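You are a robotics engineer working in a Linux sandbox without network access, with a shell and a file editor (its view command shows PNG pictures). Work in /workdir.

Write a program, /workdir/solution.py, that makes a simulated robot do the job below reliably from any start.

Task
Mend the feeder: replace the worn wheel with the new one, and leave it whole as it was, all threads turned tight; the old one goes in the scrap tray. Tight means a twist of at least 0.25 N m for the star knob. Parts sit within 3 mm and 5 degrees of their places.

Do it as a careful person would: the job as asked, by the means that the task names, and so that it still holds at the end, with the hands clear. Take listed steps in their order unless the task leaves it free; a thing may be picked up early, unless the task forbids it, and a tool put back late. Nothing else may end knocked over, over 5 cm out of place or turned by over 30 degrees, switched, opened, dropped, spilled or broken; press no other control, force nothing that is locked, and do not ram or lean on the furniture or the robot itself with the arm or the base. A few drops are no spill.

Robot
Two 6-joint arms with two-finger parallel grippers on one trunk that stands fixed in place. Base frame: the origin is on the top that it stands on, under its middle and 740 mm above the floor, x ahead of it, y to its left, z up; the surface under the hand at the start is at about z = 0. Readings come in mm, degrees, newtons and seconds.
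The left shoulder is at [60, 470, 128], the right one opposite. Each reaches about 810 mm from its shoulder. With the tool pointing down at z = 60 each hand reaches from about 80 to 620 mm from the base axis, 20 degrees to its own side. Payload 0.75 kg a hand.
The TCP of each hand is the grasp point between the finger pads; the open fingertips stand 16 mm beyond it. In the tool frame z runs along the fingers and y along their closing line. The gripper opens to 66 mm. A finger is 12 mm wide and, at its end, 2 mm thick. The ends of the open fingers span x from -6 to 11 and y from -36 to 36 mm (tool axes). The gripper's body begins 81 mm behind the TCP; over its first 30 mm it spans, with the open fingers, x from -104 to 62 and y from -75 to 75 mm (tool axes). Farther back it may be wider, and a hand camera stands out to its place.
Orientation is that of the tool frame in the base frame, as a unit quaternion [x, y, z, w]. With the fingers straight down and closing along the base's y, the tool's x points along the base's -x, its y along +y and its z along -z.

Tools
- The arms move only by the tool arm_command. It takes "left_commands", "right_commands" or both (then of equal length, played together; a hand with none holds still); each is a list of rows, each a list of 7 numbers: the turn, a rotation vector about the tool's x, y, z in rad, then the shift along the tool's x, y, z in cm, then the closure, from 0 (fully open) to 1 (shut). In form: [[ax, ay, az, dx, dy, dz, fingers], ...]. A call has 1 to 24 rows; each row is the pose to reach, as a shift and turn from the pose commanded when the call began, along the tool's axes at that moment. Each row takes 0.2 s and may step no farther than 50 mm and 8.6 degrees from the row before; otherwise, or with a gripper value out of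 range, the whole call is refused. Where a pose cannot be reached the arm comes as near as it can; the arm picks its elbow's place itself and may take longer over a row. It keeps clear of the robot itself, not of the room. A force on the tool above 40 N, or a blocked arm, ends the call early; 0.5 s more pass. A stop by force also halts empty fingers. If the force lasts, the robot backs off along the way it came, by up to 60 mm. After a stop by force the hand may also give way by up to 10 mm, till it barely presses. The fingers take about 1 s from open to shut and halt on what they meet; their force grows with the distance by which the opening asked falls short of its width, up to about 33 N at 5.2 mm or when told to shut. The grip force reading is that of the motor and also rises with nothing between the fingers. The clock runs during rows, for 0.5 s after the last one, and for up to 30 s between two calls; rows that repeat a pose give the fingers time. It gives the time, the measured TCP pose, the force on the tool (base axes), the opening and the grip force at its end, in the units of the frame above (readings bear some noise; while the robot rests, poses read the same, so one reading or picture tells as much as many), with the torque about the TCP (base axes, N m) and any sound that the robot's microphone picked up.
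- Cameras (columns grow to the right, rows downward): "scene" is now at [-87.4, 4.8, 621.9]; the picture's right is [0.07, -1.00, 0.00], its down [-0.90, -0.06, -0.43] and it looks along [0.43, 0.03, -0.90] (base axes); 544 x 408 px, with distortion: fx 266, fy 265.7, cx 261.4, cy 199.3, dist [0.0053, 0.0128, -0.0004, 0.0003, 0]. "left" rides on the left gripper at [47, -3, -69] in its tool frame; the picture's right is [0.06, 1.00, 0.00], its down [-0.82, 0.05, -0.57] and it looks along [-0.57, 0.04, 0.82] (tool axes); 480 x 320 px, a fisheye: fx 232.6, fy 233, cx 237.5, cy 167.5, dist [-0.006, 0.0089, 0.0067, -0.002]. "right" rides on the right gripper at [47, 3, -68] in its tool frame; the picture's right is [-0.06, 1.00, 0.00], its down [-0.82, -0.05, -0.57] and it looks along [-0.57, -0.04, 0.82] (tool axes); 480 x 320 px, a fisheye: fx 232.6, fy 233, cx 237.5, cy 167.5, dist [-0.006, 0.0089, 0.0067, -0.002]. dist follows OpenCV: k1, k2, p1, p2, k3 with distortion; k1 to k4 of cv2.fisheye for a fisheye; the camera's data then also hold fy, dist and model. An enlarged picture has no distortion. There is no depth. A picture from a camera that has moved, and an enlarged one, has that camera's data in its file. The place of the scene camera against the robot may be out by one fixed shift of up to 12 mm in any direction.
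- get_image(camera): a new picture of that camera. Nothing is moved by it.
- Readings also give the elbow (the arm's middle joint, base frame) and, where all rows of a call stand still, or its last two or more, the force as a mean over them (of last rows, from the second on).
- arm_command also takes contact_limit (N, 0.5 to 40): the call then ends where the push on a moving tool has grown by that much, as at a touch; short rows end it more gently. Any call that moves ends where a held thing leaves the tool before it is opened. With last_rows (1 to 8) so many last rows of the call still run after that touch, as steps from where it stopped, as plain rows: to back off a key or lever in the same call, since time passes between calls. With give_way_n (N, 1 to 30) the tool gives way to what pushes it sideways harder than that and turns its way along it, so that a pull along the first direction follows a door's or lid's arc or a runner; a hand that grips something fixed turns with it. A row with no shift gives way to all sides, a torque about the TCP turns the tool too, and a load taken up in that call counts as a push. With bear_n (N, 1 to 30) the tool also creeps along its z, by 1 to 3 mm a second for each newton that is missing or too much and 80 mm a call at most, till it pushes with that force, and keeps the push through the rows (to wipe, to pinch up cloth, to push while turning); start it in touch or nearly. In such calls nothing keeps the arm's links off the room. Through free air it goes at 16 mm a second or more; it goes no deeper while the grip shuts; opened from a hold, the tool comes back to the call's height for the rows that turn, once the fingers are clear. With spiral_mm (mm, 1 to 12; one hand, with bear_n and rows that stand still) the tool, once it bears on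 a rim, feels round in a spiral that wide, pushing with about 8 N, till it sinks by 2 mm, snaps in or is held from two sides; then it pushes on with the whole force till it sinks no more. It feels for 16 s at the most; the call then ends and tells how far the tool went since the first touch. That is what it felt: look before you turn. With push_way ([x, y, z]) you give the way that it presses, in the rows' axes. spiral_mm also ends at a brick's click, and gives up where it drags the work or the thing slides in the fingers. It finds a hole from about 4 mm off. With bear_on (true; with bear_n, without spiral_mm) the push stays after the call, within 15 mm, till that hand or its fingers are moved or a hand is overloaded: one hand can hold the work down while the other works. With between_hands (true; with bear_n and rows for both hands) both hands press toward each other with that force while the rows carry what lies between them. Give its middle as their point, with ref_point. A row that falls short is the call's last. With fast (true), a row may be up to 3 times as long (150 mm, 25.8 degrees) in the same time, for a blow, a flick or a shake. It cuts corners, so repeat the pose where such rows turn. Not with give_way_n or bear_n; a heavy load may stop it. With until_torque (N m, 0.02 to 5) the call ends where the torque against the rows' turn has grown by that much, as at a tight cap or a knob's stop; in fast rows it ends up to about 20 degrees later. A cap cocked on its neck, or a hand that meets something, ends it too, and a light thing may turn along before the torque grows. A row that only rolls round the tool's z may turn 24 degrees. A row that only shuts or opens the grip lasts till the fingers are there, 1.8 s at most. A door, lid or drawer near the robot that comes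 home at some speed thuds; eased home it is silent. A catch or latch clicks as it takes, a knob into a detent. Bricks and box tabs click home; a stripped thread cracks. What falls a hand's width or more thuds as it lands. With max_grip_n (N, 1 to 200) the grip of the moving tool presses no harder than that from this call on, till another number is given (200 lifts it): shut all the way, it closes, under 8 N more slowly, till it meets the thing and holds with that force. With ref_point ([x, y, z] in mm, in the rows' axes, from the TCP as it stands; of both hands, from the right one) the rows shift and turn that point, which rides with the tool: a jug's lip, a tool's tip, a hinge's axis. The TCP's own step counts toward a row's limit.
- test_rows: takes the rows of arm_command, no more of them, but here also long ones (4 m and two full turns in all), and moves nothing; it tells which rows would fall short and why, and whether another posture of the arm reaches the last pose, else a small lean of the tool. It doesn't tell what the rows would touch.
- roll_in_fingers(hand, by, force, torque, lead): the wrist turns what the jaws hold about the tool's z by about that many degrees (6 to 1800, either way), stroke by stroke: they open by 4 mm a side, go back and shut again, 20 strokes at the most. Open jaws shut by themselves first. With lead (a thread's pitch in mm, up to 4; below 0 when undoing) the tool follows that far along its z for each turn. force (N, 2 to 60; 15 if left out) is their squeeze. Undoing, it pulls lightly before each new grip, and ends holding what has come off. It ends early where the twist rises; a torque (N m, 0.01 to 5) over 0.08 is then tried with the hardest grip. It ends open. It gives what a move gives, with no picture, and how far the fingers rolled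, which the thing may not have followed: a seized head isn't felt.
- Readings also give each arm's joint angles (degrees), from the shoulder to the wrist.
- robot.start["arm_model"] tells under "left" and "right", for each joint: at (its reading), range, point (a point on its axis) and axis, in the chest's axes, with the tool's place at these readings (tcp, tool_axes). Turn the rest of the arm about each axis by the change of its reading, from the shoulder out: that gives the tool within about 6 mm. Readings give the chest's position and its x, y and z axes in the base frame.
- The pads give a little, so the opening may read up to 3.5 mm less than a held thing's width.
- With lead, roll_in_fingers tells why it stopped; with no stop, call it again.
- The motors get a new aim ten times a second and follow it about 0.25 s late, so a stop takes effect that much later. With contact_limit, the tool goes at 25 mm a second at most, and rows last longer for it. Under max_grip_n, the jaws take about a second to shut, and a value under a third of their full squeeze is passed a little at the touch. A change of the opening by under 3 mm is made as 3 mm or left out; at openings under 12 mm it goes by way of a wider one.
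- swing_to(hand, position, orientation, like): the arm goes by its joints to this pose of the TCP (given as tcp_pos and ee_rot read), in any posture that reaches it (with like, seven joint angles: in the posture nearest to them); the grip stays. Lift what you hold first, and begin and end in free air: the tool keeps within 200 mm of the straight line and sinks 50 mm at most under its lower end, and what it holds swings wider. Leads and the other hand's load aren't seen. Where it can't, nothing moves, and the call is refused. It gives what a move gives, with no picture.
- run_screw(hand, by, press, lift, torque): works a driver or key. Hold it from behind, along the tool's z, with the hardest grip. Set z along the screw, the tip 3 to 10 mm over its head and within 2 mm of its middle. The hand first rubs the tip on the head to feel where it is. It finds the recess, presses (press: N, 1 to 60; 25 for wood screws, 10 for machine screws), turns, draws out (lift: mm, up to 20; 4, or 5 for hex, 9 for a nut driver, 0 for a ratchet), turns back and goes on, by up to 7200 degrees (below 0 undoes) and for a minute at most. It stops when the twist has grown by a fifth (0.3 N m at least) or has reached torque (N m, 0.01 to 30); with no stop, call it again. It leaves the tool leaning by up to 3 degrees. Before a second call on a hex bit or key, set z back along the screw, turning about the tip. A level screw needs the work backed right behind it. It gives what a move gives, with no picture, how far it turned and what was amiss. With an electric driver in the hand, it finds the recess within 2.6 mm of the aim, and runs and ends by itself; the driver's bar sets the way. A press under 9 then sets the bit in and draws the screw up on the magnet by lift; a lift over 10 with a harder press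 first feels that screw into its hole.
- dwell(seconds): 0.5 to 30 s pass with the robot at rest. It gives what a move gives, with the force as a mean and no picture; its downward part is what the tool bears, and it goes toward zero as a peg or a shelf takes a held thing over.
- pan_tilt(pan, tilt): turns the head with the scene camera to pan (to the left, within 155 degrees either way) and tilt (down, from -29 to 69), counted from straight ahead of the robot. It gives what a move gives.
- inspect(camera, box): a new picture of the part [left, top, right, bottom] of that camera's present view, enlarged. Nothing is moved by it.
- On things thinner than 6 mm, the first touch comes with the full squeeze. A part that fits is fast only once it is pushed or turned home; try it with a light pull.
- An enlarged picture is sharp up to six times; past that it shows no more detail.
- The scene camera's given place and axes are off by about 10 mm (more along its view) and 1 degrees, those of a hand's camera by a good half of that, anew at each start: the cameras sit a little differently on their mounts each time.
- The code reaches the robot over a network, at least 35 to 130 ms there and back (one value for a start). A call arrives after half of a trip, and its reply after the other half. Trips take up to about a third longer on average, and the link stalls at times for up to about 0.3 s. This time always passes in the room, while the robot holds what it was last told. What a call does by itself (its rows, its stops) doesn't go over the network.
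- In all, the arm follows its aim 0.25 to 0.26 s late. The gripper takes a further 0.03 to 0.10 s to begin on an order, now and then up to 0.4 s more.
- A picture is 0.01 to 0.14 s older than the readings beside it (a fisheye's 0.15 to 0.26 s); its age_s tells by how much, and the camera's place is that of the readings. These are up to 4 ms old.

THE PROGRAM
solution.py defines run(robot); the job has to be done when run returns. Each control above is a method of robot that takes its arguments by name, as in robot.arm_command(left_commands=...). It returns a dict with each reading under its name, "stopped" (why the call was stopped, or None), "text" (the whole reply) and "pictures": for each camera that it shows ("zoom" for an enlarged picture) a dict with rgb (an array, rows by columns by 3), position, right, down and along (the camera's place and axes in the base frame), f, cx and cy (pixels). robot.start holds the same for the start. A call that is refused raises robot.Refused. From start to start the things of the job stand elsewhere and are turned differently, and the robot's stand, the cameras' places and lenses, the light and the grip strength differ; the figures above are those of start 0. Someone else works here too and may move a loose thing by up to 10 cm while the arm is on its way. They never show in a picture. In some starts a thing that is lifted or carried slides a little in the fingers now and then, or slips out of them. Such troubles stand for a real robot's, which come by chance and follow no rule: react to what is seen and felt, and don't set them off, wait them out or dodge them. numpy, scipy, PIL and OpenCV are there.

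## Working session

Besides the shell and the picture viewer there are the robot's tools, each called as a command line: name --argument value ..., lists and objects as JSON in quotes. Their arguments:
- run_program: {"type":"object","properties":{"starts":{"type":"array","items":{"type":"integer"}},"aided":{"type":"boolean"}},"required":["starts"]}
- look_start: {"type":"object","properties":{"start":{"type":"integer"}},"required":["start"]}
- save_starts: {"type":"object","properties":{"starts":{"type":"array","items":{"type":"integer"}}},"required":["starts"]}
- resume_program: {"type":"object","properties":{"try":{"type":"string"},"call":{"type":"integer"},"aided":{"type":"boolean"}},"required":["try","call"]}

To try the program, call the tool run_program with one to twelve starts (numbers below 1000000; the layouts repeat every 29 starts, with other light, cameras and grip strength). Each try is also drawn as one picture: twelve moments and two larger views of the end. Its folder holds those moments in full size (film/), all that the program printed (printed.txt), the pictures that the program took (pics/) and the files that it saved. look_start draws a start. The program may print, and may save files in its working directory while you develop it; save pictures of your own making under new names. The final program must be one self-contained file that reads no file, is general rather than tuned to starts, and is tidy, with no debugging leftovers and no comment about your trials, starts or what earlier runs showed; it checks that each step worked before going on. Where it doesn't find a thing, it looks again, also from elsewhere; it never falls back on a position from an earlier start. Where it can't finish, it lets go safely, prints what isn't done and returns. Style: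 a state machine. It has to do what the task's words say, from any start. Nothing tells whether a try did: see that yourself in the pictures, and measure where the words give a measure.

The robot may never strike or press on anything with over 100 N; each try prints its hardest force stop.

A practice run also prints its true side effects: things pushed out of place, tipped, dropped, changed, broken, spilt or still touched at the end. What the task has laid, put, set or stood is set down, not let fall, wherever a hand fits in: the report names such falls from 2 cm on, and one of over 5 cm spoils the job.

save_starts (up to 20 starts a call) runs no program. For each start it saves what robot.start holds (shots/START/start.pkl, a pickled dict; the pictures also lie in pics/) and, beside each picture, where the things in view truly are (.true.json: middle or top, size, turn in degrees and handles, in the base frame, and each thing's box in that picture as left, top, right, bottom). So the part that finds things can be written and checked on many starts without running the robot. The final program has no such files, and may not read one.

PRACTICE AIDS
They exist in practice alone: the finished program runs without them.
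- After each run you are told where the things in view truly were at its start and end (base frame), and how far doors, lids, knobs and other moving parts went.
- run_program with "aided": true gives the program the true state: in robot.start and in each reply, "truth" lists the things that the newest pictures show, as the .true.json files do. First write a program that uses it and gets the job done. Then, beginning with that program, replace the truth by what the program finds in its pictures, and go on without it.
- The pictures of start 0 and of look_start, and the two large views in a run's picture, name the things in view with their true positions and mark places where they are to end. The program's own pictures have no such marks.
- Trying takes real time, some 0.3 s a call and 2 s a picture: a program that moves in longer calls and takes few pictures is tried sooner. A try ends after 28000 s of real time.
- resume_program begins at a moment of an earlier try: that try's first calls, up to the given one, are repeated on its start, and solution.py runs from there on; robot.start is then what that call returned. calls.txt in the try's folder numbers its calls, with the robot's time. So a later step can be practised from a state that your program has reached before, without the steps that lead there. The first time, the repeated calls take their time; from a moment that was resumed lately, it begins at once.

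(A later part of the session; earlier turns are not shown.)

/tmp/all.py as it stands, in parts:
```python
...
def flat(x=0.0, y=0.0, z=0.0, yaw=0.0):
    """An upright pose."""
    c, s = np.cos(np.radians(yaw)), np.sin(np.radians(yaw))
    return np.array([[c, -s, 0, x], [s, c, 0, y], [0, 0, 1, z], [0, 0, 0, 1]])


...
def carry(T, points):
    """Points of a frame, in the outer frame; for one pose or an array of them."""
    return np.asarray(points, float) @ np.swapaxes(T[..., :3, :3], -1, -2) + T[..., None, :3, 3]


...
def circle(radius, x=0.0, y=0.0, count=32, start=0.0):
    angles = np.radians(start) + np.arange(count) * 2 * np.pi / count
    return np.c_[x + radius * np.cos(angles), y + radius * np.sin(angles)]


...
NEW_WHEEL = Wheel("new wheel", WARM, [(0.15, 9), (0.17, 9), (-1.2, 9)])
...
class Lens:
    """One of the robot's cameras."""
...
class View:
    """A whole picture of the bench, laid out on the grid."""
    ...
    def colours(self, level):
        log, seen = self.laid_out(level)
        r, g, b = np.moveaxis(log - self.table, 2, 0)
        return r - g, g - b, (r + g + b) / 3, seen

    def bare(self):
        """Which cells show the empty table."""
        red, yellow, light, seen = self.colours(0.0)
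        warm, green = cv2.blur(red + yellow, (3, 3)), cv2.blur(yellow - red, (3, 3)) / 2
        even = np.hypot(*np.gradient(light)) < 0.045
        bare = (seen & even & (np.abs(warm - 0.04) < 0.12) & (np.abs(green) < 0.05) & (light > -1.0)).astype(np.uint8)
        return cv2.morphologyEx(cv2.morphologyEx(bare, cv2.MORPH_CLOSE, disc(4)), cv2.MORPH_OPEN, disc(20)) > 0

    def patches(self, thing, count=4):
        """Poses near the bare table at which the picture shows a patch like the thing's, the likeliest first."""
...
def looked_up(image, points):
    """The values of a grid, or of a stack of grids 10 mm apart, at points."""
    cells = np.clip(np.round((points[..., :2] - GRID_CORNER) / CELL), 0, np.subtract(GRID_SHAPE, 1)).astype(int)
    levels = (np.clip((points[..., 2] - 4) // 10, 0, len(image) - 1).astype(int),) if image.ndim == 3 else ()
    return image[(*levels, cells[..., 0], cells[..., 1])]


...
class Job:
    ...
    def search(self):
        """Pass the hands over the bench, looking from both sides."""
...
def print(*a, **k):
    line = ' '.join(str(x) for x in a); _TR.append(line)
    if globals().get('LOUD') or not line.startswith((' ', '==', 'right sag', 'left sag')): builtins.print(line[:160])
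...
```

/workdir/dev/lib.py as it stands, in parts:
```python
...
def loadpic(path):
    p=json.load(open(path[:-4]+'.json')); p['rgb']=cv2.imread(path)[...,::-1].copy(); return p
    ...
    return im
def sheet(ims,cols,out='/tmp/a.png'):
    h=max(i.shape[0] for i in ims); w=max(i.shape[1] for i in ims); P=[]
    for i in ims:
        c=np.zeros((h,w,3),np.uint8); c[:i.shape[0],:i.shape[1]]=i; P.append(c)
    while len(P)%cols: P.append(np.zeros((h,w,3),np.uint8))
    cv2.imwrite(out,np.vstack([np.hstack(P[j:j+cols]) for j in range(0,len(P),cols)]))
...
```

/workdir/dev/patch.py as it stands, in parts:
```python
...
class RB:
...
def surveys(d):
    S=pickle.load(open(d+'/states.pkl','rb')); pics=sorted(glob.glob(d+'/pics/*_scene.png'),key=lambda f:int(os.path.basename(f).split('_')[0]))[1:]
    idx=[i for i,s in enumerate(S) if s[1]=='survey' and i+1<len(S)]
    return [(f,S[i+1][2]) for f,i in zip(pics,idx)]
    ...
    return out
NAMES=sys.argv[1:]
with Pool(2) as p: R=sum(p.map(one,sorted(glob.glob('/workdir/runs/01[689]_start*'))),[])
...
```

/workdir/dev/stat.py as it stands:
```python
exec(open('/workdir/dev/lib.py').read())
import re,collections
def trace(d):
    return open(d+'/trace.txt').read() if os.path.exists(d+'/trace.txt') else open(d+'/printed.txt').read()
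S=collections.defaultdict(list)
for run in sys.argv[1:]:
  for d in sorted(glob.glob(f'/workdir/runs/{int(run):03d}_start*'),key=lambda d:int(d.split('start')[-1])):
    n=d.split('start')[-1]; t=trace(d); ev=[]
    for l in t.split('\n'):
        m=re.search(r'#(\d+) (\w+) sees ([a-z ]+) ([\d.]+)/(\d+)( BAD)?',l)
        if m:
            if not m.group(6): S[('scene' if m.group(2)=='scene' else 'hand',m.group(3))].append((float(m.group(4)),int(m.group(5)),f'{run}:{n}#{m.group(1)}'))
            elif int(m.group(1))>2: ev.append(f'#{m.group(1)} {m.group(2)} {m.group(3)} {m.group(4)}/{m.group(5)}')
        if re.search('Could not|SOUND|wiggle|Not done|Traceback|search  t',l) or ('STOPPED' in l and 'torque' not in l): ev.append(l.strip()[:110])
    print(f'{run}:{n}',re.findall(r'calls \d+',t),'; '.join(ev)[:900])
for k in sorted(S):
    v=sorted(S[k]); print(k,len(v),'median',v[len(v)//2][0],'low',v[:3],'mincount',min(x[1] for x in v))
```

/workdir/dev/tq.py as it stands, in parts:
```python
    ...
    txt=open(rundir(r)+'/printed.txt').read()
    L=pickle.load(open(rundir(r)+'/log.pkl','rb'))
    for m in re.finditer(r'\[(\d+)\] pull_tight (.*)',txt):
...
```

run_program --starts '[18,20,25,27,28,29,30,31,32,33,34,35]'

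```text
start 18: the program ran to its end; ended at 805 s after 683 calls; force stops 0; side effects: none; picture: runs/020_start18/film.png
truly, at the start (base frame, mm): strap feeder middle [225.0, -100.0, 42.0], turned -81.0 degrees; new wheel middle [198.0, -342.0, 12.0], turned 13.0 degrees; bridge plate middle [224.0, -98.0, 73.0], turned -81.0 degrees; star knob middle [236.0, -167.0, 77.0], turned -81.0 degrees; worn wheel middle [220.0, -73.0, 46.0], turned -81.0 degrees; scrap tray top [219.0, 155.0, 4.0], turned -113.0 degrees; scrap tray middle [219.0, 155.0, 20.0], turned -113.0 degrees; leaflet middle [516.0, -74.0, 133.0], turned -94.0 degrees; supplies carton middle [590.0, -575.0, 65.0], turned -86.0 degrees
truly, at the end (base frame, mm): strap feeder middle [225.0, -100.0, 42.0], turned -81.0 degrees; new wheel middle [221.0, -72.0, 46.0], turned 99.0 degrees; bridge plate middle [225.0, -97.0, 73.0], turned -81.0 degrees; star knob middle [236.0, -167.0, 77.0], turned -52.0 degrees; worn wheel middle [220.0, 153.0, 16.0], turned -84.0 degrees; scrap tray top [220.0, 153.0, 4.0], turned -113.0 degrees; scrap tray middle [220.0, 153.0, 20.0], turned -113.0 degrees; supplies carton middle [590.0, -575.0, 65.0], turned -86.0 degrees; tape roll middle [600.0, 455.0, 24.0], turned 0.0 degrees
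The star knob is tight, with 0.51 N m.
The feeder is mended.
calls 683 real 1188s cpu 67s

start 20: the program ran to its end; ended at 875 s after 783 calls; force stops 0; side effects: none; picture: runs/020_start20/film.png
truly, at the start (base frame, mm): strap feeder middle [158.0, -161.0, 42.0], turned -176.0 degrees; new wheel middle [276.0, -356.0, 12.0], turned -38.0 degrees; bridge plate middle [160.0, -161.0, 73.0], turned -176.0 degrees; star knob middle [90.0, -166.0, 77.0], turned -176.0 degrees; worn wheel middle [186.0, -159.0, 46.0], turned -176.0 degrees; scrap tray top [264.0, 155.0, 4.0], turned -71.0 degrees; supplies carton middle [590.0, -575.0, 65.0], turned -86.0 degrees; tape roll middle [600.0, 455.0, 24.0], turned 0.0 degrees; leaflet middle [515.0, -132.0, 133.0], turned -84.0 degrees; scrap tray middle [264.0, 155.0, 20.0], turned -71.0 degrees
truly, at the end (base frame, mm): strap feeder middle [158.0, -161.0, 42.0], turned -176.0 degrees; new wheel middle [186.0, -160.0, 46.0], turned 4.0 degrees; bridge plate middle [160.0, -161.0, 73.0], turned -176.0 degrees; star knob middle [90.0, -167.0, 77.0], turned -74.0 degrees; worn wheel middle [262.0, 154.0, 16.0], turned -71.0 degrees; scrap tray top [264.0, 155.0, 4.0], turned -71.0 degrees; scrap tray middle [264.0, 155.0, 20.0], turned -71.0 degrees; supplies carton middle [590.0, -575.0, 65.0], turned -86.0 degrees; tape roll middle [600.0, 455.0, 24.0], turned 0.0 degrees
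Could not fit the new wheel: stopped in row 7 (right hand): the held thing left the tool; the commanded pose is now the measured one.
The star knob is tight, with 0.53 N m.
The feeder is mended.
calls 783 real 1266s cpu 70s

start 25: the program ran to its end; ended at 795 s after 685 calls; force stops 0; side effects: none; picture: runs/020_start25/film.png
truly, at the start (base frame, mm): strap feeder middle [263.0, -31.0, 42.0], turned -120.0 degrees; new wheel middle [241.0, -298.0, 12.0], turned -160.0 degrees; bridge plate middle [264.0, -29.0, 73.0], turned -120.0 degrees; star knob middle [229.0, -90.0, 77.0], turned -120.0 degrees; worn wheel middle [278.0, -7.0, 46.0], turned -120.0 degrees; scrap tray top [254.0, 247.0, 4.0], turned -115.0 degrees; leaflet middle [561.0, 15.0, 133.0], turned -88.0 degrees; scrap tray middle [254.0, 247.0, 20.0], turned -115.0 degrees
truly, at the end (base frame, mm): strap feeder middle [263.0, -31.0, 42.0], turned -121.0 degrees; new wheel middle [277.0, -7.0, 46.0], turned -121.0 degrees; bridge plate middle [264.0, -29.0, 73.0], turned -120.0 degrees; star knob middle [229.0, -90.0, 77.0], turned -17.0 degrees; worn wheel middle [254.0, 247.0, 16.0], turned 125.0 degrees; scrap tray top [254.0, 247.0, 4.0], turned -115.0 degrees; scrap tray middle [254.0, 247.0, 20.0], turned -115.0 degrees; supplies carton middle [590.0, -475.0, 65.0], turned -86.0 degrees; tape roll middle [600.0, 555.0, 24.0], turned 0.0 degrees
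The star knob is tight, with 0.48 N m.
The feeder is mended.
calls 685 real 1190s cpu 67s

start 27: the program ran to its end; ended at 820 s after 706 calls; force stops 0; side effects: none; picture: runs/020_start27/film.png
truly, at the start (base frame, mm): strap feeder middle [196.0, -36.0, 42.0], turned -100.0 degrees; new wheel middle [203.0, -249.0, 12.0], turned 85.0 degrees; bridge plate middle [196.0, -34.0, 73.0], turned -100.0 degrees; star knob middle [184.0, -103.0, 77.0], turned -100.0 degrees; worn wheel middle [201.0, -8.0, 46.0], turned -100.0 degrees; scrap tray top [252.0, 225.0, 4.0], turned -85.0 degrees; scrap tray middle [252.0, 225.0, 20.0], turned -85.0 degrees; leaflet middle [518.0, 25.0, 133.0], turned -82.0 degrees
truly, at the end (base frame, mm): strap feeder middle [196.0, -36.0, 42.0], turned -100.0 degrees; new wheel middle [201.0, -8.0, 46.0], turned 170.0 degrees; bridge plate middle [196.0, -33.0, 73.0], turned -100.0 degrees; star knob middle [184.0, -103.0, 77.0], turned 12.0 degrees; worn wheel middle [251.0, 224.0, 16.0], turned -70.0 degrees; scrap tray top [252.0, 225.0, 4.0], turned -85.0 degrees; scrap tray middle [252.0, 225.0, 20.0], turned -85.0 degrees; supplies carton middle [590.0, -575.0, 65.0], turned -86.0 degrees; tape roll middle [600.0, 455.0, 24.0], turned 0.0 degrees
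Could not fit the new wheel: the new wheel is not where it was.
The star knob is tight, with 0.50 N m.
The feeder is mended.
calls 706 real 1212s cpu 71s

start 28: the program ran to its end; ended at 896 s after 713 calls; force stops 0; side effects: none; picture: runs/020_start28/film.png
truly, at the start (base frame, mm): strap feeder middle [303.0, -67.0, 42.0], turned -76.0 degrees; new wheel middle [86.0, 50.0, 12.0], turned -101.0 degrees; bridge plate middle [302.0, -65.0, 73.0], turned -76.0 degrees; star knob middle [319.0, -133.0, 77.0], turned -76.0 degrees; worn wheel middle [296.0, -39.0, 46.0], turned -76.0 degrees; scrap tray top [237.0, 302.0, 4.0], turned -83.0 degrees; leaflet middle [514.0, 38.0, 133.0], turned -91.0 degrees; scrap tray middle [237.0, 302.0, 20.0], turned -83.0 degrees
truly, at the end (base frame, mm): strap feeder middle [303.0, -66.0, 42.0], turned -76.0 degrees; new wheel middle [297.0, -40.0, 46.0], turned 14.0 degrees; bridge plate middle [303.0, -64.0, 73.0], turned -76.0 degrees; star knob middle [319.0, -132.0, 77.0], turned 95.0 degrees; worn wheel middle [238.0, 301.0, 16.0], turned -23.0 degrees; scrap tray top [237.0, 301.0, 4.0], turned -83.0 degrees; scrap tray middle [237.0, 301.0, 20.0], turned -83.0 degrees; supplies carton middle [540.0, -475.0, 65.0], turned -86.0 degrees; tape roll middle [550.0, 555.0, 24.0], turned 0.0 degrees
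Could not fit the new wheel: the new wheel is not where it was.
The star knob is tight, with 0.50 N m.
The feeder is mended.
calls 713 real 1306s cpu 73s

start 29: the program ran to its end; ended at 896 s after 756 calls; force stops 0; side effects: none; picture: runs/020_start29/film.png
truly, at the start (base frame, mm): strap feeder middle [180.0, -6.0, 42.0], turned -97.0 degrees; new wheel middle [267.0, -178.0, 12.0], turned -40.0 degrees; bridge plate middle [181.0, -4.0, 73.0], turned -97.0 degrees; star knob middle [172.0, -74.0, 77.0], turned -97.0 degrees; worn wheel middle [184.0, 22.0, 46.0], turned -97.0 degrees; scrap tray top [174.0, 264.0, 4.0], turned -91.0 degrees; leaflet middle [478.0, 13.0, 133.0], turned -100.0 degrees; scrap tray middle [174.0, 264.0, 20.0], turned -91.0 degrees; supplies carton middle [540.0, -475.0, 65.0], turned -86.0 degrees
truly, at the end (base frame, mm): strap feeder middle [180.0, -6.0, 42.0], turned -97.0 degrees; new wheel middle [183.0, 21.0, 46.0], turned -7.0 degrees; bridge plate middle [180.0, -4.0, 73.0], turned -97.0 degrees; star knob middle [173.0, -74.0, 77.0], turned 83.0 degrees; worn wheel middle [173.0, 264.0, 16.0], turned -1.0 degrees; scrap tray top [174.0, 264.0, 4.0], turned -91.0 degrees; scrap tray middle [174.0, 264.0, 20.0], turned -91.0 degrees; supplies carton middle [540.0, -475.0, 65.0], turned -86.0 degrees; tape roll middle [550.0, 555.0, 24.0], turned 0.0 degrees
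Could not put the bridge plate back: the bridge plate is not where it was.
Could not put the bridge plate back: stopped in row 6 (right hand): the held thing left the tool; the commanded pose is now the measured one.
The star knob is tight, with 0.49 N m.
The feeder is mended.
calls 756 real 1301s cpu 88s

start 30: the program ran to its end; ended at 882 s after 733 calls; force stops 0; side effects: none; picture: runs/020_start30/film.png
truly, at the start (base frame, mm): strap feeder middle [346.0, -7.0, 42.0], turned -85.0 degrees; new wheel middle [237.0, -209.0, 12.0], turned -149.0 degrees; bridge plate middle [346.0, -5.0, 73.0], turned -85.0 degrees; star knob middle [353.0, -75.0, 77.0], turned -85.0 degrees; worn wheel middle [344.0, 21.0, 46.0], turned -85.0 degrees; scrap tray top [147.0, 194.0, 4.0], turned -83.0 degrees; scrap tray middle [147.0, 194.0, 20.0], turned -83.0 degrees; leaflet middle [578.0, -40.0, 133.0], turned -91.0 degrees
truly, at the end (base frame, mm): strap feeder middle [346.0, -7.0, 42.0], turned -85.0 degrees; new wheel middle [344.0, 21.0, 46.0], turned -85.0 degrees; bridge plate middle [346.0, -5.0, 73.0], turned -85.0 degrees; star knob middle [353.0, -75.0, 77.0], turned 18.0 degrees; worn wheel middle [148.0, 195.0, 16.0], turned -53.0 degrees; scrap tray top [147.0, 195.0, 4.0], turned -83.0 degrees; scrap tray middle [147.0, 195.0, 20.0], turned -83.0 degrees; supplies carton middle [590.0, -525.0, 65.0], turned -86.0 degrees; tape roll middle [600.0, 505.0, 24.0], turned 0.0 degrees
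Could not fit the new wheel: stopped in row 8 (right hand): the held thing left the tool; the commanded pose is now the measured one.
The star knob is tight, with 0.46 N m.
The feeder is mended.
calls 733 real 1242s cpu 69s

start 31: the program ran to its end; ended at 907 s after 740 calls; force stops 0; side effects: none; picture: runs/020_start31/film.png
truly, at the start (base frame, mm): strap feeder middle [229.0, -100.0, 42.0], turned -94.0 degrees; new wheel middle [188.0, -271.0, 12.0], turned -33.0 degrees; bridge plate middle [230.0, -98.0, 73.0], turned -94.0 degrees; star knob middle [224.0, -168.0, 77.0], turned -94.0 degrees; worn wheel middle [232.0, -72.0, 46.0], turned -94.0 degrees; scrap tray top [213.0, 149.0, 4.0], turned -88.0 degrees; tape roll middle [550.0, 455.0, 24.0], turned 0.0 degrees; leaflet middle [437.0, -110.0, 133.0], turned -92.0 degrees; scrap tray middle [213.0, 149.0, 20.0], turned -88.0 degrees
truly, at the end (base frame, mm): strap feeder middle [229.0, -100.0, 42.0], turned -95.0 degrees; new wheel middle [231.0, -72.0, 46.0], turned -4.0 degrees; bridge plate middle [229.0, -97.0, 73.0], turned -94.0 degrees; star knob middle [224.0, -168.0, 77.0], turned 7.0 degrees; worn wheel middle [212.0, 149.0, 16.0], turned -59.0 degrees; scrap tray top [213.0, 149.0, 4.0], turned -88.0 degrees; supplies carton middle [540.0, -575.0, 65.0], turned -86.0 degrees; tape roll middle [550.0, 455.0, 24.0], turned 0.0 degrees; scrap tray middle [213.0, 149.0, 20.0], turned -88.0 degrees; leaflet middle [437.0, -110.0, 133.0], turned -92.0 degrees
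The star knob is tight, with 0.47 N m.
The feeder is mended.
calls 740 real 1293s cpu 66s

start 32: the program ran to its end; ended at 795 s after 696 calls; force stops 0; side effects: none; picture: runs/020_start32/film.png
truly, at the start (base frame, mm): strap feeder middle [180.0, -68.0, 42.0], turned -68.0 degrees; new wheel middle [137.0, -321.0, 12.0], turned 84.0 degrees; bridge plate middle [180.0, -66.0, 73.0], turned -68.0 degrees; star knob middle [206.0, -131.0, 77.0], turned -68.0 degrees; worn wheel middle [170.0, -42.0, 46.0], turned -68.0 degrees; scrap tray top [181.0, 214.0, 4.0], turned -118.0 degrees; leaflet middle [499.0, -109.0, 133.0], turned -81.0 degrees; scrap tray middle [181.0, 214.0, 20.0], turned -118.0 degrees
truly, at the end (base frame, mm): strap feeder middle [181.0, -68.0, 42.0], turned -68.0 degrees; new wheel middle [170.0, -42.0, 46.0], turned 112.0 degrees; bridge plate middle [180.0, -66.0, 73.0], turned -69.0 degrees; star knob middle [206.0, -131.0, 77.0], turned 33.0 degrees; worn wheel middle [181.0, 212.0, 16.0], turned -28.0 degrees; scrap tray top [181.0, 214.0, 4.0], turned -118.0 degrees; scrap tray middle [181.0, 214.0, 20.0], turned -118.0 degrees; supplies carton middle [540.0, -575.0, 65.0], turned -86.0 degrees; tape roll middle [550.0, 455.0, 24.0], turned 0.0 degrees
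The star knob is tight, with 0.47 N m.
The feeder is mended.
calls 696 real 1188s cpu 66s

start 33: the program ran to its end; ended at 782 s after 796 calls; force stops 0; side effects: none; picture: runs/020_start33/film.png
truly, at the start (base frame, mm): strap feeder middle [194.0, 83.0, 42.0], turned -118.0 degrees; new wheel middle [260.0, -137.0, 12.0], turned -46.0 degrees; bridge plate middle [195.0, 85.0, 73.0], turned -118.0 degrees; star knob middle [163.0, 23.0, 77.0], turned -118.0 degrees; worn wheel middle [207.0, 108.0, 46.0], turned -118.0 degrees; scrap tray top [236.0, 354.0, 4.0], turned -117.0 degrees; supplies carton middle [590.0, -425.0, 65.0], turned -86.0 degrees; scrap tray middle [236.0, 354.0, 20.0], turned -117.0 degrees; leaflet middle [531.0, 154.0, 133.0], turned -81.0 degrees
truly, at the end (base frame, mm): strap feeder middle [194.0, 83.0, 42.0], turned -118.0 degrees; new wheel middle [260.0, -137.0, 12.0], turned -46.0 degrees; bridge plate middle [71.0, 172.0, 13.0], turned -121.0 degrees; star knob middle [138.0, -115.0, 10.0], turned -101.0 degrees; worn wheel middle [243.0, 229.0, 26.0], turned -24.0 degrees; scrap tray top [236.0, 356.0, 4.0], turned -116.0 degrees; scrap tray middle [236.0, 356.0, 20.0], turned -116.0 degrees; supplies carton middle [590.0, -425.0, 65.0], turned -86.0 degrees; tape roll middle [600.0, 605.0, 24.0], turned 0.0 degrees
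Could not put the worn wheel in the scrap tray: stopped in row 8 (left hand): the held thing left the tool; the commanded pose is now the measured one.
Could not search with the hand cameras: cannot find the worn wheel.
Could not search with the hand cameras: cannot find the worn wheel.
Could not search with the hand cameras: cannot find the worn wheel.
Could not search with the hand cameras: cannot find the worn wheel.
Could not search with the hand cameras: cannot find the worn wheel.
Not done: put the worn wheel in the scrap tray; fit the new wheel; put the bridge plate back; put the star knob back; tighten the star knob.
calls 796 real 1161s cpu 99s

start 34: the program ran to its end; ended at 844 s after 735 calls; force stops 0; side effects: none; picture: runs/020_start34/film.png
truly, at the start (base frame, mm): strap feeder middle [203.0, -139.0, 42.0], turned -96.0 degrees; new wheel middle [412.0, -341.0, 12.0], turned -161.0 degrees; bridge plate middle [203.0, -137.0, 73.0], turned -96.0 degrees; star knob middle [196.0, -207.0, 77.0], turned -96.0 degrees; worn wheel middle [206.0, -111.0, 46.0], turned -96.0 degrees; scrap tray top [290.0, 99.0, 4.0], turned -87.0 degrees; tape roll middle [600.0, 455.0, 24.0], turned 0.0 degrees; supplies carton middle [590.0, -575.0, 65.0], turned -86.0 degrees; leaflet middle [521.0, -49.0, 133.0], turned -96.0 degrees
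truly, at the end (base frame, mm): strap feeder middle [203.0, -139.0, 42.0], turned -96.0 degrees; new wheel middle [205.0, -111.0, 46.0], turned -6.0 degrees; bridge plate middle [203.0, -136.0, 73.0], turned -96.0 degrees; star knob middle [196.0, -207.0, 77.0], turned 5.0 degrees; worn wheel middle [291.0, 98.0, 16.0], turned -132.0 degrees; scrap tray top [290.0, 99.0, 4.0], turned -87.0 degrees; supplies carton middle [590.0, -575.0, 65.0], turned -86.0 degrees; tape roll middle [600.0, 455.0, 24.0], turned 0.0 degrees; scrap tray middle [290.0, 99.0, 20.0], turned -87.0 degrees
The star knob is tight, with 0.50 N m.
The feeder is mended.
calls 735 real 1206s cpu 66s

start 35: the program ran to its end; ended at 841 s after 692 calls; force stops 0; side effects: none; picture: runs/020_start35/film.png
truly, at the start (base frame, mm): strap feeder middle [157.0, -19.0, 42.0], turned -106.0 degrees; new wheel middle [376.0, -182.0, 12.0], turned -146.0 degrees; bridge plate middle [157.0, -17.0, 73.0], turned -106.0 degrees; star knob middle [138.0, -84.0, 77.0], turned -106.0 degrees; worn wheel middle [164.0, 8.0, 46.0], turned -106.0 degrees; scrap tray top [215.0, 290.0, 4.0], turned -88.0 degrees; leaflet middle [533.0, 92.0, 133.0], turned -84.0 degrees; scrap tray middle [215.0, 290.0, 20.0], turned -88.0 degrees; supplies carton middle [590.0, -475.0, 65.0], turned -86.0 degrees
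truly, at the end (base frame, mm): strap feeder middle [157.0, -19.0, 42.0], turned -106.0 degrees; new wheel middle [164.0, 7.0, 46.0], turned -106.0 degrees; bridge plate middle [157.0, -17.0, 73.0], turned -106.0 degrees; star knob middle [138.0, -84.0, 77.0], turned 68.0 degrees; worn wheel middle [215.0, 290.0, 16.0], turned -57.0 degrees; scrap tray top [215.0, 290.0, 4.0], turned -88.0 degrees; scrap tray middle [215.0, 290.0, 20.0], turned -88.0 degrees; supplies carton middle [590.0, -475.0, 65.0], turned -86.0 degrees; tape roll middle [600.0, 555.0, 24.0], turned 0.0 degrees
The star knob is tight, with 0.64 N m.
The feeder is mended.
calls 692 real 1235s cpu 72s
```

```bash
cd /workdir; python3 dev/stat.py 20 | cut -c1-330; cat > dev/slips.py <<'E'
exec(open('/workdir/dev/lib.py').read())
import re
for run in sys.argv[1:]:
  for d in sorted(glob.glob(f'/workdir/runs/{int(run):03d}_start*')):
    t=open(d+'/trace.txt').read(); L={l[0]:l for l in pickle.load(open(d+'/log.pkl','rb'))}
    for m in re.finditer(r'\[(\d+)\] STOPPED (.*left the tool)',t):
        c=int(m.group(1)); ks=[k for k in L if k<=c]; g=max(k for k in ks if k<c and L[k][8]>L[ks[-2]][8]+5)
        what=re.search(r'Could not ([a-z ]+)',t[m.end():]).group(1)
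        print(d[-11:],what,m.group(2)[11:18],'gripped at',L[ks[ks.index(g)+1]][7][:3,3],'before',L[ks[-2]][7][:3,3],'at stop',L[ks[-1]][7][:3,3],'calls since grip',c-g)
E
python3 dev/slips.py 19 20
```

```text
20:18 ['calls 683'] 
20:20 ['calls 783'] [397] STOPPED stopped in row 7 (right hand): the held thing left the tool; the commanded pose is now the measu; Could not fit the new wheel: stopped in row 7 (right hand): the held thing left the tool; the commanded pose i
20:25 ['calls 685'] 
20:27 ['calls 706'] #72 right new wheel 0.08/12; #73 right new wheel 0.13/18; Could not fit the new wheel: the new wheel is not where it was.
20:28 ['calls 713'] #73 right new wheel 0.04/6; #74 right new wheel 0.00/0; Could not fit the new wheel: the new wheel is not where it was.; [519] wiggle 0.6 [ 331.44 -145.86   96.6   -36.63] F [1.1 0.4 1.3]
20:29 ['calls 756'] #4 scene new wheel 0.40/59; #5 scene new wheel 0.16/29; #6 scene new wheel 0.15/22; #7 scene new wheel 0.18/27; == [18] search  t=34s; #9 right new wheel 0.09/13; #10 right new wheel 0.08/14; #11 right new wheel 0.11/13; #12 right new wheel 0.08/13; #13 right new wheel 0.18/4; #14 right new wheel 0.08/11; #15
20:30 ['calls 733'] [379] STOPPED stopped in row 8 (right hand): the held thing left the tool; the commanded pose is now the measu; Could not fit the new wheel: stopped in row 8 (right hand): the held thing left the tool; the commanded pose i
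20:31 ['calls 740'] #4 scene new wheel 0.41/59; [388] wiggle 0.6 [222.3  -76.11  67.52 -94.44] F [-0.5 -3.4 -0.6]
20:32 ['calls 696'] 
20:33 ['calls 796'] #49 left feeder 0.59/130; [329] STOPPED stopped in row 8 (left hand): the held thing left the tool; the commanded pose is now the measur; Could not put the worn wheel in the scrap tray: stopped in row 8 (left hand): the held thing left the tool; th; #66 scene worn wheel 0.26/35; #67 scene worn wheel 0.11/16; 
20:34 ['calls 735'] 
20:35 ['calls 692'] #4 scene new wheel 0.12/18
('hand', 'bridge plate') 106 median 0.99 low [(0.84, 94, '20:29#118'), (0.84, 108, '20:18#89'), (0.85, 92, '20:32#90')] mincount 80
('hand', 'feeder') 216 median 0.94 low [(0.8, 213, '20:18#60'), (0.81, 232, '20:35#63'), (0.83, 224, '20:28#62')] mincount 112
('hand', 'new wheel') 73 median 0.99 low [(0.88, 129, '20:31#77'), (0.89, 130, '20:18#75'), (0.92, 135, '20:34#81')] mincount 128
('hand', 'scrap tray') 11 median 0.99 low [(0.98, 123, '20:34#68'), (0.98, 129, '20:29#75'), (0.99, 123, '20:20#68')] mincount 123
('hand', 'star knob') 840 median 0.84 low [(0.62, 90, '20:28#10'), (0.63, 91, '20:30#11'), (0.64, 89, '20:20#11')] mincount 78
('hand', 'worn wheel') 44 median 0.95 low [(0.77, 109, '20:28#65'), (0.77, 114, '20:29#74'), (0.79, 114, '20:31#65')] mincount 109
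('scene', 'bridge plate') 45 median 1.0 low [(0.99, 219, '20:27#78'), (0.99, 219, '20:30#58'), (0.99, 219, '20:30#70')] mincount 219
('scene', 'feeder') 91 median 0.93 low [(0.74, 179, '20:30#0'), (0.75, 192, '20:28#0'), (0.8, 206, '20:34#0')] mincount 179
('scene', 'new wheel') 55 median 1.0 low [(0.98, 157, '20:32#56'), (0.99, 157, '20:28#69'), (0.99, 158, '20:30#4')] mincount 157
('scene', 'scrap tray') 91 median 0.92 low [(0.82, 168, '20:20#81'), (0.84, 171, '20:20#3'), (0.84, 171, '20:20#46')] mincount 168
('scene', 'star knob') 80 median 0.94 low [(0.87, 122, '20:29#2'), (0.87, 132, '20:18#70'), (0.87, 132, '20:18#84')] mincount 121
('scene', 'worn wheel') 50 median 0.9 low [(0.85, 122, '20:25#144'), (0.86, 123, '20:25#69'), (0.86, 123, '20:25#83')] mincount 122
019_start16 put the worn wheel in the scrap tray row 1 ( gripped at [309.36 -52.6   53.27] before [309.25 -51.62  86.98] at stop [308.65 -52.02  88.78] calls since grip 18
019_start20 put the bridge plate back row 11  gripped at [ 363.27 -138.82   26.93] before [ 362.93 -138.07   39.25] at stop [ 251.66 -132.92   88.15] calls since grip 8
019_start20 put the bridge plate back row 1 ( gripped at [ 288.54 -124.6    27.58] before [ 287.68 -124.77   39.69] at stop [ 288.61 -120.     23.54] calls since grip 7
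019_start28 put the bridge plate back row 5 ( gripped at [169.26 -62.61  26.36] before [169.36 -63.41  37.82] at stop [244.86 -36.89  80.08] calls since grip 8
020_start20 fit the new wheel row 7 ( gripped at [ 286.76 -356.3    20.05] before [ 287.13 -357.21   33.51] at stop [ 257.68 -276.61   44.5 ] calls since grip 7
020_start29 put the bridge plate back row 6 ( gripped at [  -2.16 -218.98   27.14] before [  -2.65 -218.71   39.03] at stop [  70.96 -160.28   39.26] calls since grip 8
020_start30 fit the new wheel row 8 ( gripped at [ 223.04 -199.37   21.15] before [ 222.3  -199.48   33.19] at stop [273.47 -59.4   92.63] calls since grip 8
020_start33 put the worn wheel in the scrap tray row 8 ( gripped at [206.5   99.16  54.67] before [206.72  98.   101.13] at stop [222.64 257.93  96.65] calls since grip 18
```

View /workdir/runs/020_start33/film.png

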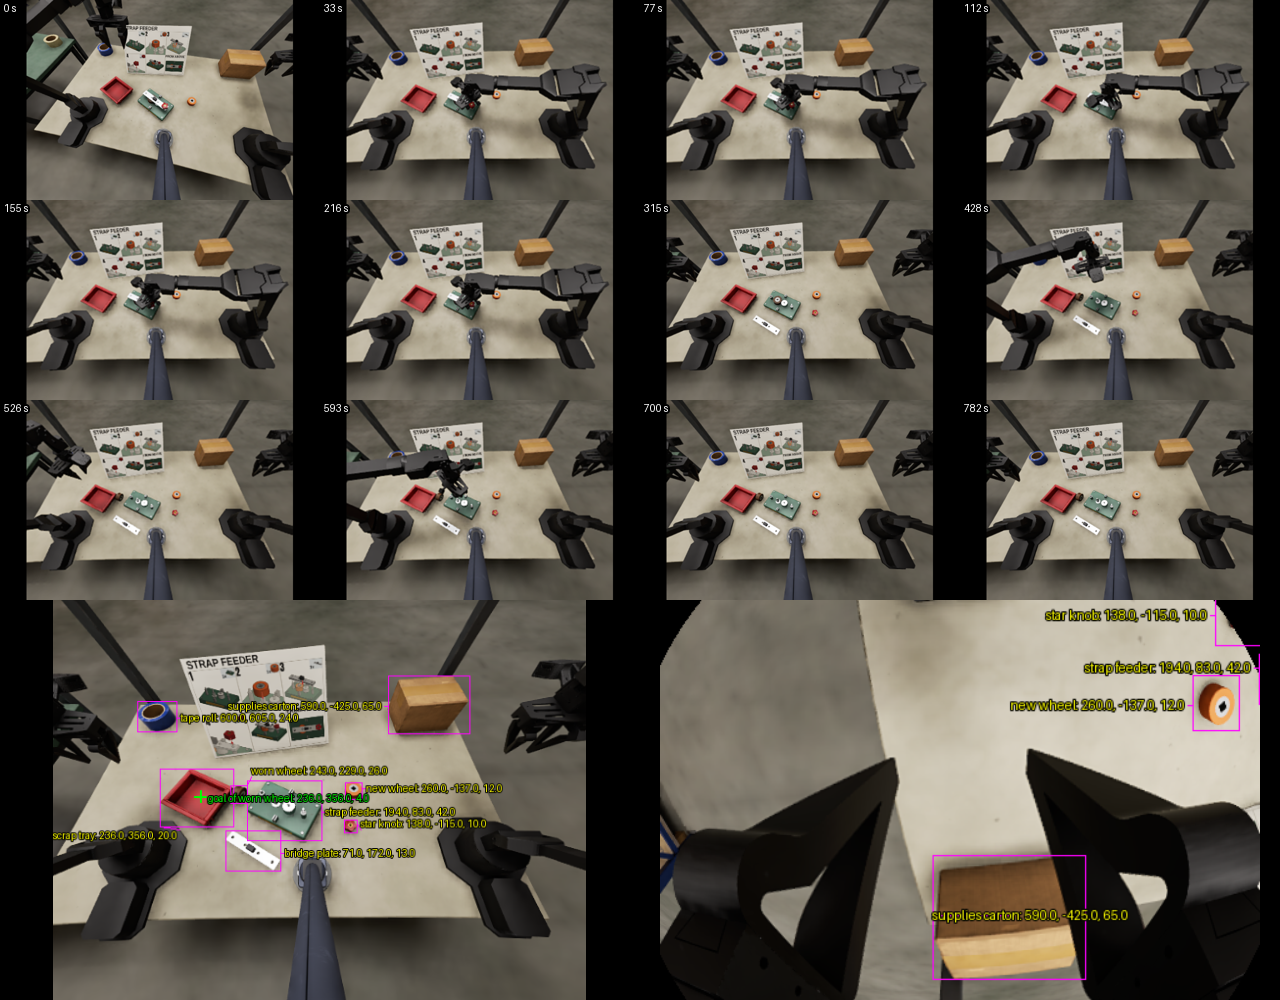

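```bash
cd /workdir && head -30 runs/020_start29/trace.txt | cut -c1-170; cat > /tmp/t8.py <<'E'
exec(open('/workdir/dev/patch.py').read().split('NAMES=sys')[0])
d='/workdir/runs/020_start29'; f,snap=surveys(d)[0]
p=loadpic(f); v=View(Lens(RB(p),'scene')); r,y,l,s=v.colours(18)
print([P[:2,3] for P in v.patches(NEW_WHEEL,8)], np.exp(v.table))
T=flat(272,-180); 
for rad in (10,18,21,24): print(rad,np.array([np.median(looked_up(c,carry(T,np.c_[circle(rad),np.zeros(32)]))) for c in (r,y,l)]))
m=np.all([(c>lo)&(c<hi) for c,(lo,hi) in zip((r,y,l),NEW_WHEEL.tint)],0)
a=cv2.resize(p['rgb'][...,::-1],None,fx=1.54,fy=1.54)[:628]; b=cv2.resize(np.dstack([m*255,v.bare()*100,m*255]).astype(np.uint8)[::-1,::-1],None,fx=3,fy=3,interpolation=0)[:628]
cv2.imwrite('/tmp/a.png',np.hstack([a,b]))
E
python3 /tmp/t8.py
```

```text
== [0] clear_view  t=0s
   [4] regain_aim right [ 0.21 -1.46 -0.62 -0.04 -0.01  0.19] [ 0.   -1.07 -0.52  0.    0.    0.  ]
   [5] travel right [ 240.  -479.3  230.   180. ] miss [-0.3  -0.4  -0.2   0.11  0.46 -0.11] J7 -3 stretch 351 gap 65.9
   [8] regain_aim left [ 0.16 -1.38 -0.78  0.06 -0.08  0.18] [ 0.   -0.97 -0.52  0.    0.    0.  ]
   [9] travel left [240.  479.5 230.  180. ] miss [ 0.2   0.5  -2.5   0.    0.46  0.23] J7 3 stretch 353 gap 65.9
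== [9] survey  t=15s
    [11] #0 scene sees feeder 0.87/220 off [ 0.4   1.69  6.53 -0.13  0.14 -0.97] sd [0.26 0.1  0.44 0.18 0.19 0.08] exp 10.0 0.9s
    [12] #1 scene sees star knob 0.19/25 BAD off [-6.81  2.68 -3.2  -0.05  0.37 29.18] sd [5.27 1.73 9.4  3.9  3.44 2.5 ] exp 3.0 0.3s
    [13] #2 scene sees star knob 0.87/122 off [ 0.71 -0.27 -0.98  0.23  0.74  0.18] sd [1.41 0.47 2.5  0.9  1.23 0.73] exp 3.0 0.2s
   [13] find feeder True [199.35 -14.46   0.   -96.97]
    [14] #3 scene sees scrap tray 0.88/179 off [-4.91 -6.58  9.93 -0.35 -0.34 -1.58] sd [0.46 0.44 0.81 0.17 0.18 0.09] exp 10.0 0.5s
   [14] find scrap tray True [191.47 253.52   0.    88.42]
    [15] #4 scene sees new wheel 0.40/59 BAD off [-2.87 -6.66 26.05 -2.04 -0.24 -2.45] sd [9.43 0.54 6.77 1.29 1.02 3.02] exp 10.0 0.6s
    [16] #5 scene sees new wheel 0.16/29 BAD off [ -0.23  -1.98   2.18   0.43  -0.46 -33.6 ] sd [11.4   8.96  9.46  1.91  1.7   4.96] exp 10.0 0.5s
    [17] #6 scene sees new wheel 0.15/22 BAD off [-1.99 -3.49  3.13  0.03 -0.37  3.83] sd [10.46 10.63  9.08  1.66  2.1   3.72] exp 10.0 0.5s
    [18] #7 scene sees new wheel 0.18/27 BAD off [ 0.64 -2.27  9.02  0.04 -0.8   4.15] sd [11.68  6.35  8.39  2.01  2.35  3.42] exp 10.0 0.5s
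   [18] find new wheel False None
== [18] search  t=34s
   [19] travel right [ 274. -408.  100.  180.] miss [-1.7   0.6   0.3  -0.23  0.11 -0.23] J7 15 stretch 282 gap 65.9
    #8 fingers 1.00/131 [ 49.6    5.68 -74.7 ]
   [21] travel right [ 170. -300.  190. -180.] miss [0.2  2.4  0.7  0.11 0.11 0.23] J7 57 stretch 329 gap 65.9
    [23] #9 right sees new wheel 0.09/13 BAD off [ 0.24  6.62 -3.41  0.71  0.65 21.24] sd [11.99  1.09  4.91  1.36  2.48  4.16] exp 10.0 0.7s
    [24] #10 right sees new wheel 0.08/14 BAD off [  6.65   6.85   7.81  -0.05  -0.04 -11.05] sd [7.55 1.87 4.89 3.88 3.22 1.7 ] exp 10.0 0.7s
    [25] #11 right sees new wheel 0.11/13 BAD off [ -5.55   2.42 -21.34   0.78  -0.27  97.49] sd [13.47  7.78  8.91  2.27  3.67  3.05] exp 10.0 0.5s
    [26] #12 right sees new wheel 0.08/13 BAD off [ 4.99  2.6  19.19  0.84 -0.09 -0.72] sd [11.05  1.    5.4   1.11  4.1   4.83] exp 10.0 0.7s
   [26] find new wheel False None
   [27] travel right [ 300. -300.  190.  -90.] miss [ 1.1  -1.3   0.6  -0.08 -0.08  0.32] J7 -54 stretch 393 gap 65.9
    [29] #13 right sees new wheel 0.18/4 BAD off [ 3.38  2.19  5.77  0.06 -0.03 21.52] sd [15.3   0.63 12.9   4.54  4.97  5.  ] exp 10.0 0.4s
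    [30] #14 right sees new wheel 0.08/11 BAD off [-21.96   3.52 -11.23   0.66  -0.34   7.69] sd [4.41 0.96 4.77 2.92 3.65 2.43] exp 10.0 0.6s
    [31] #15 right sees new wheel 0.07/9 BAD off [-2.   25.1  -6.84 -0.15 -0.1  -7.29] sd [11.91  2.55 11.64  4.51  4.19  1.66] exp 10.0 0.4s
[array([700.,   4.]), array([616., 576.]), array([ 688., -452.]), array([ 600., -652.]), array([ 284., -188.]), array([ 504., -408.]), array([ 520., -576.]), array([ 596., -404.])] [228.68 221.46 208.97]
10 [ 0.31  0.48 -0.28]
18 [ 0.35  0.44 -0.75]
21 [ 0.24  0.18 -0.52]
24 [ 0.11  0.07 -0.22]
```

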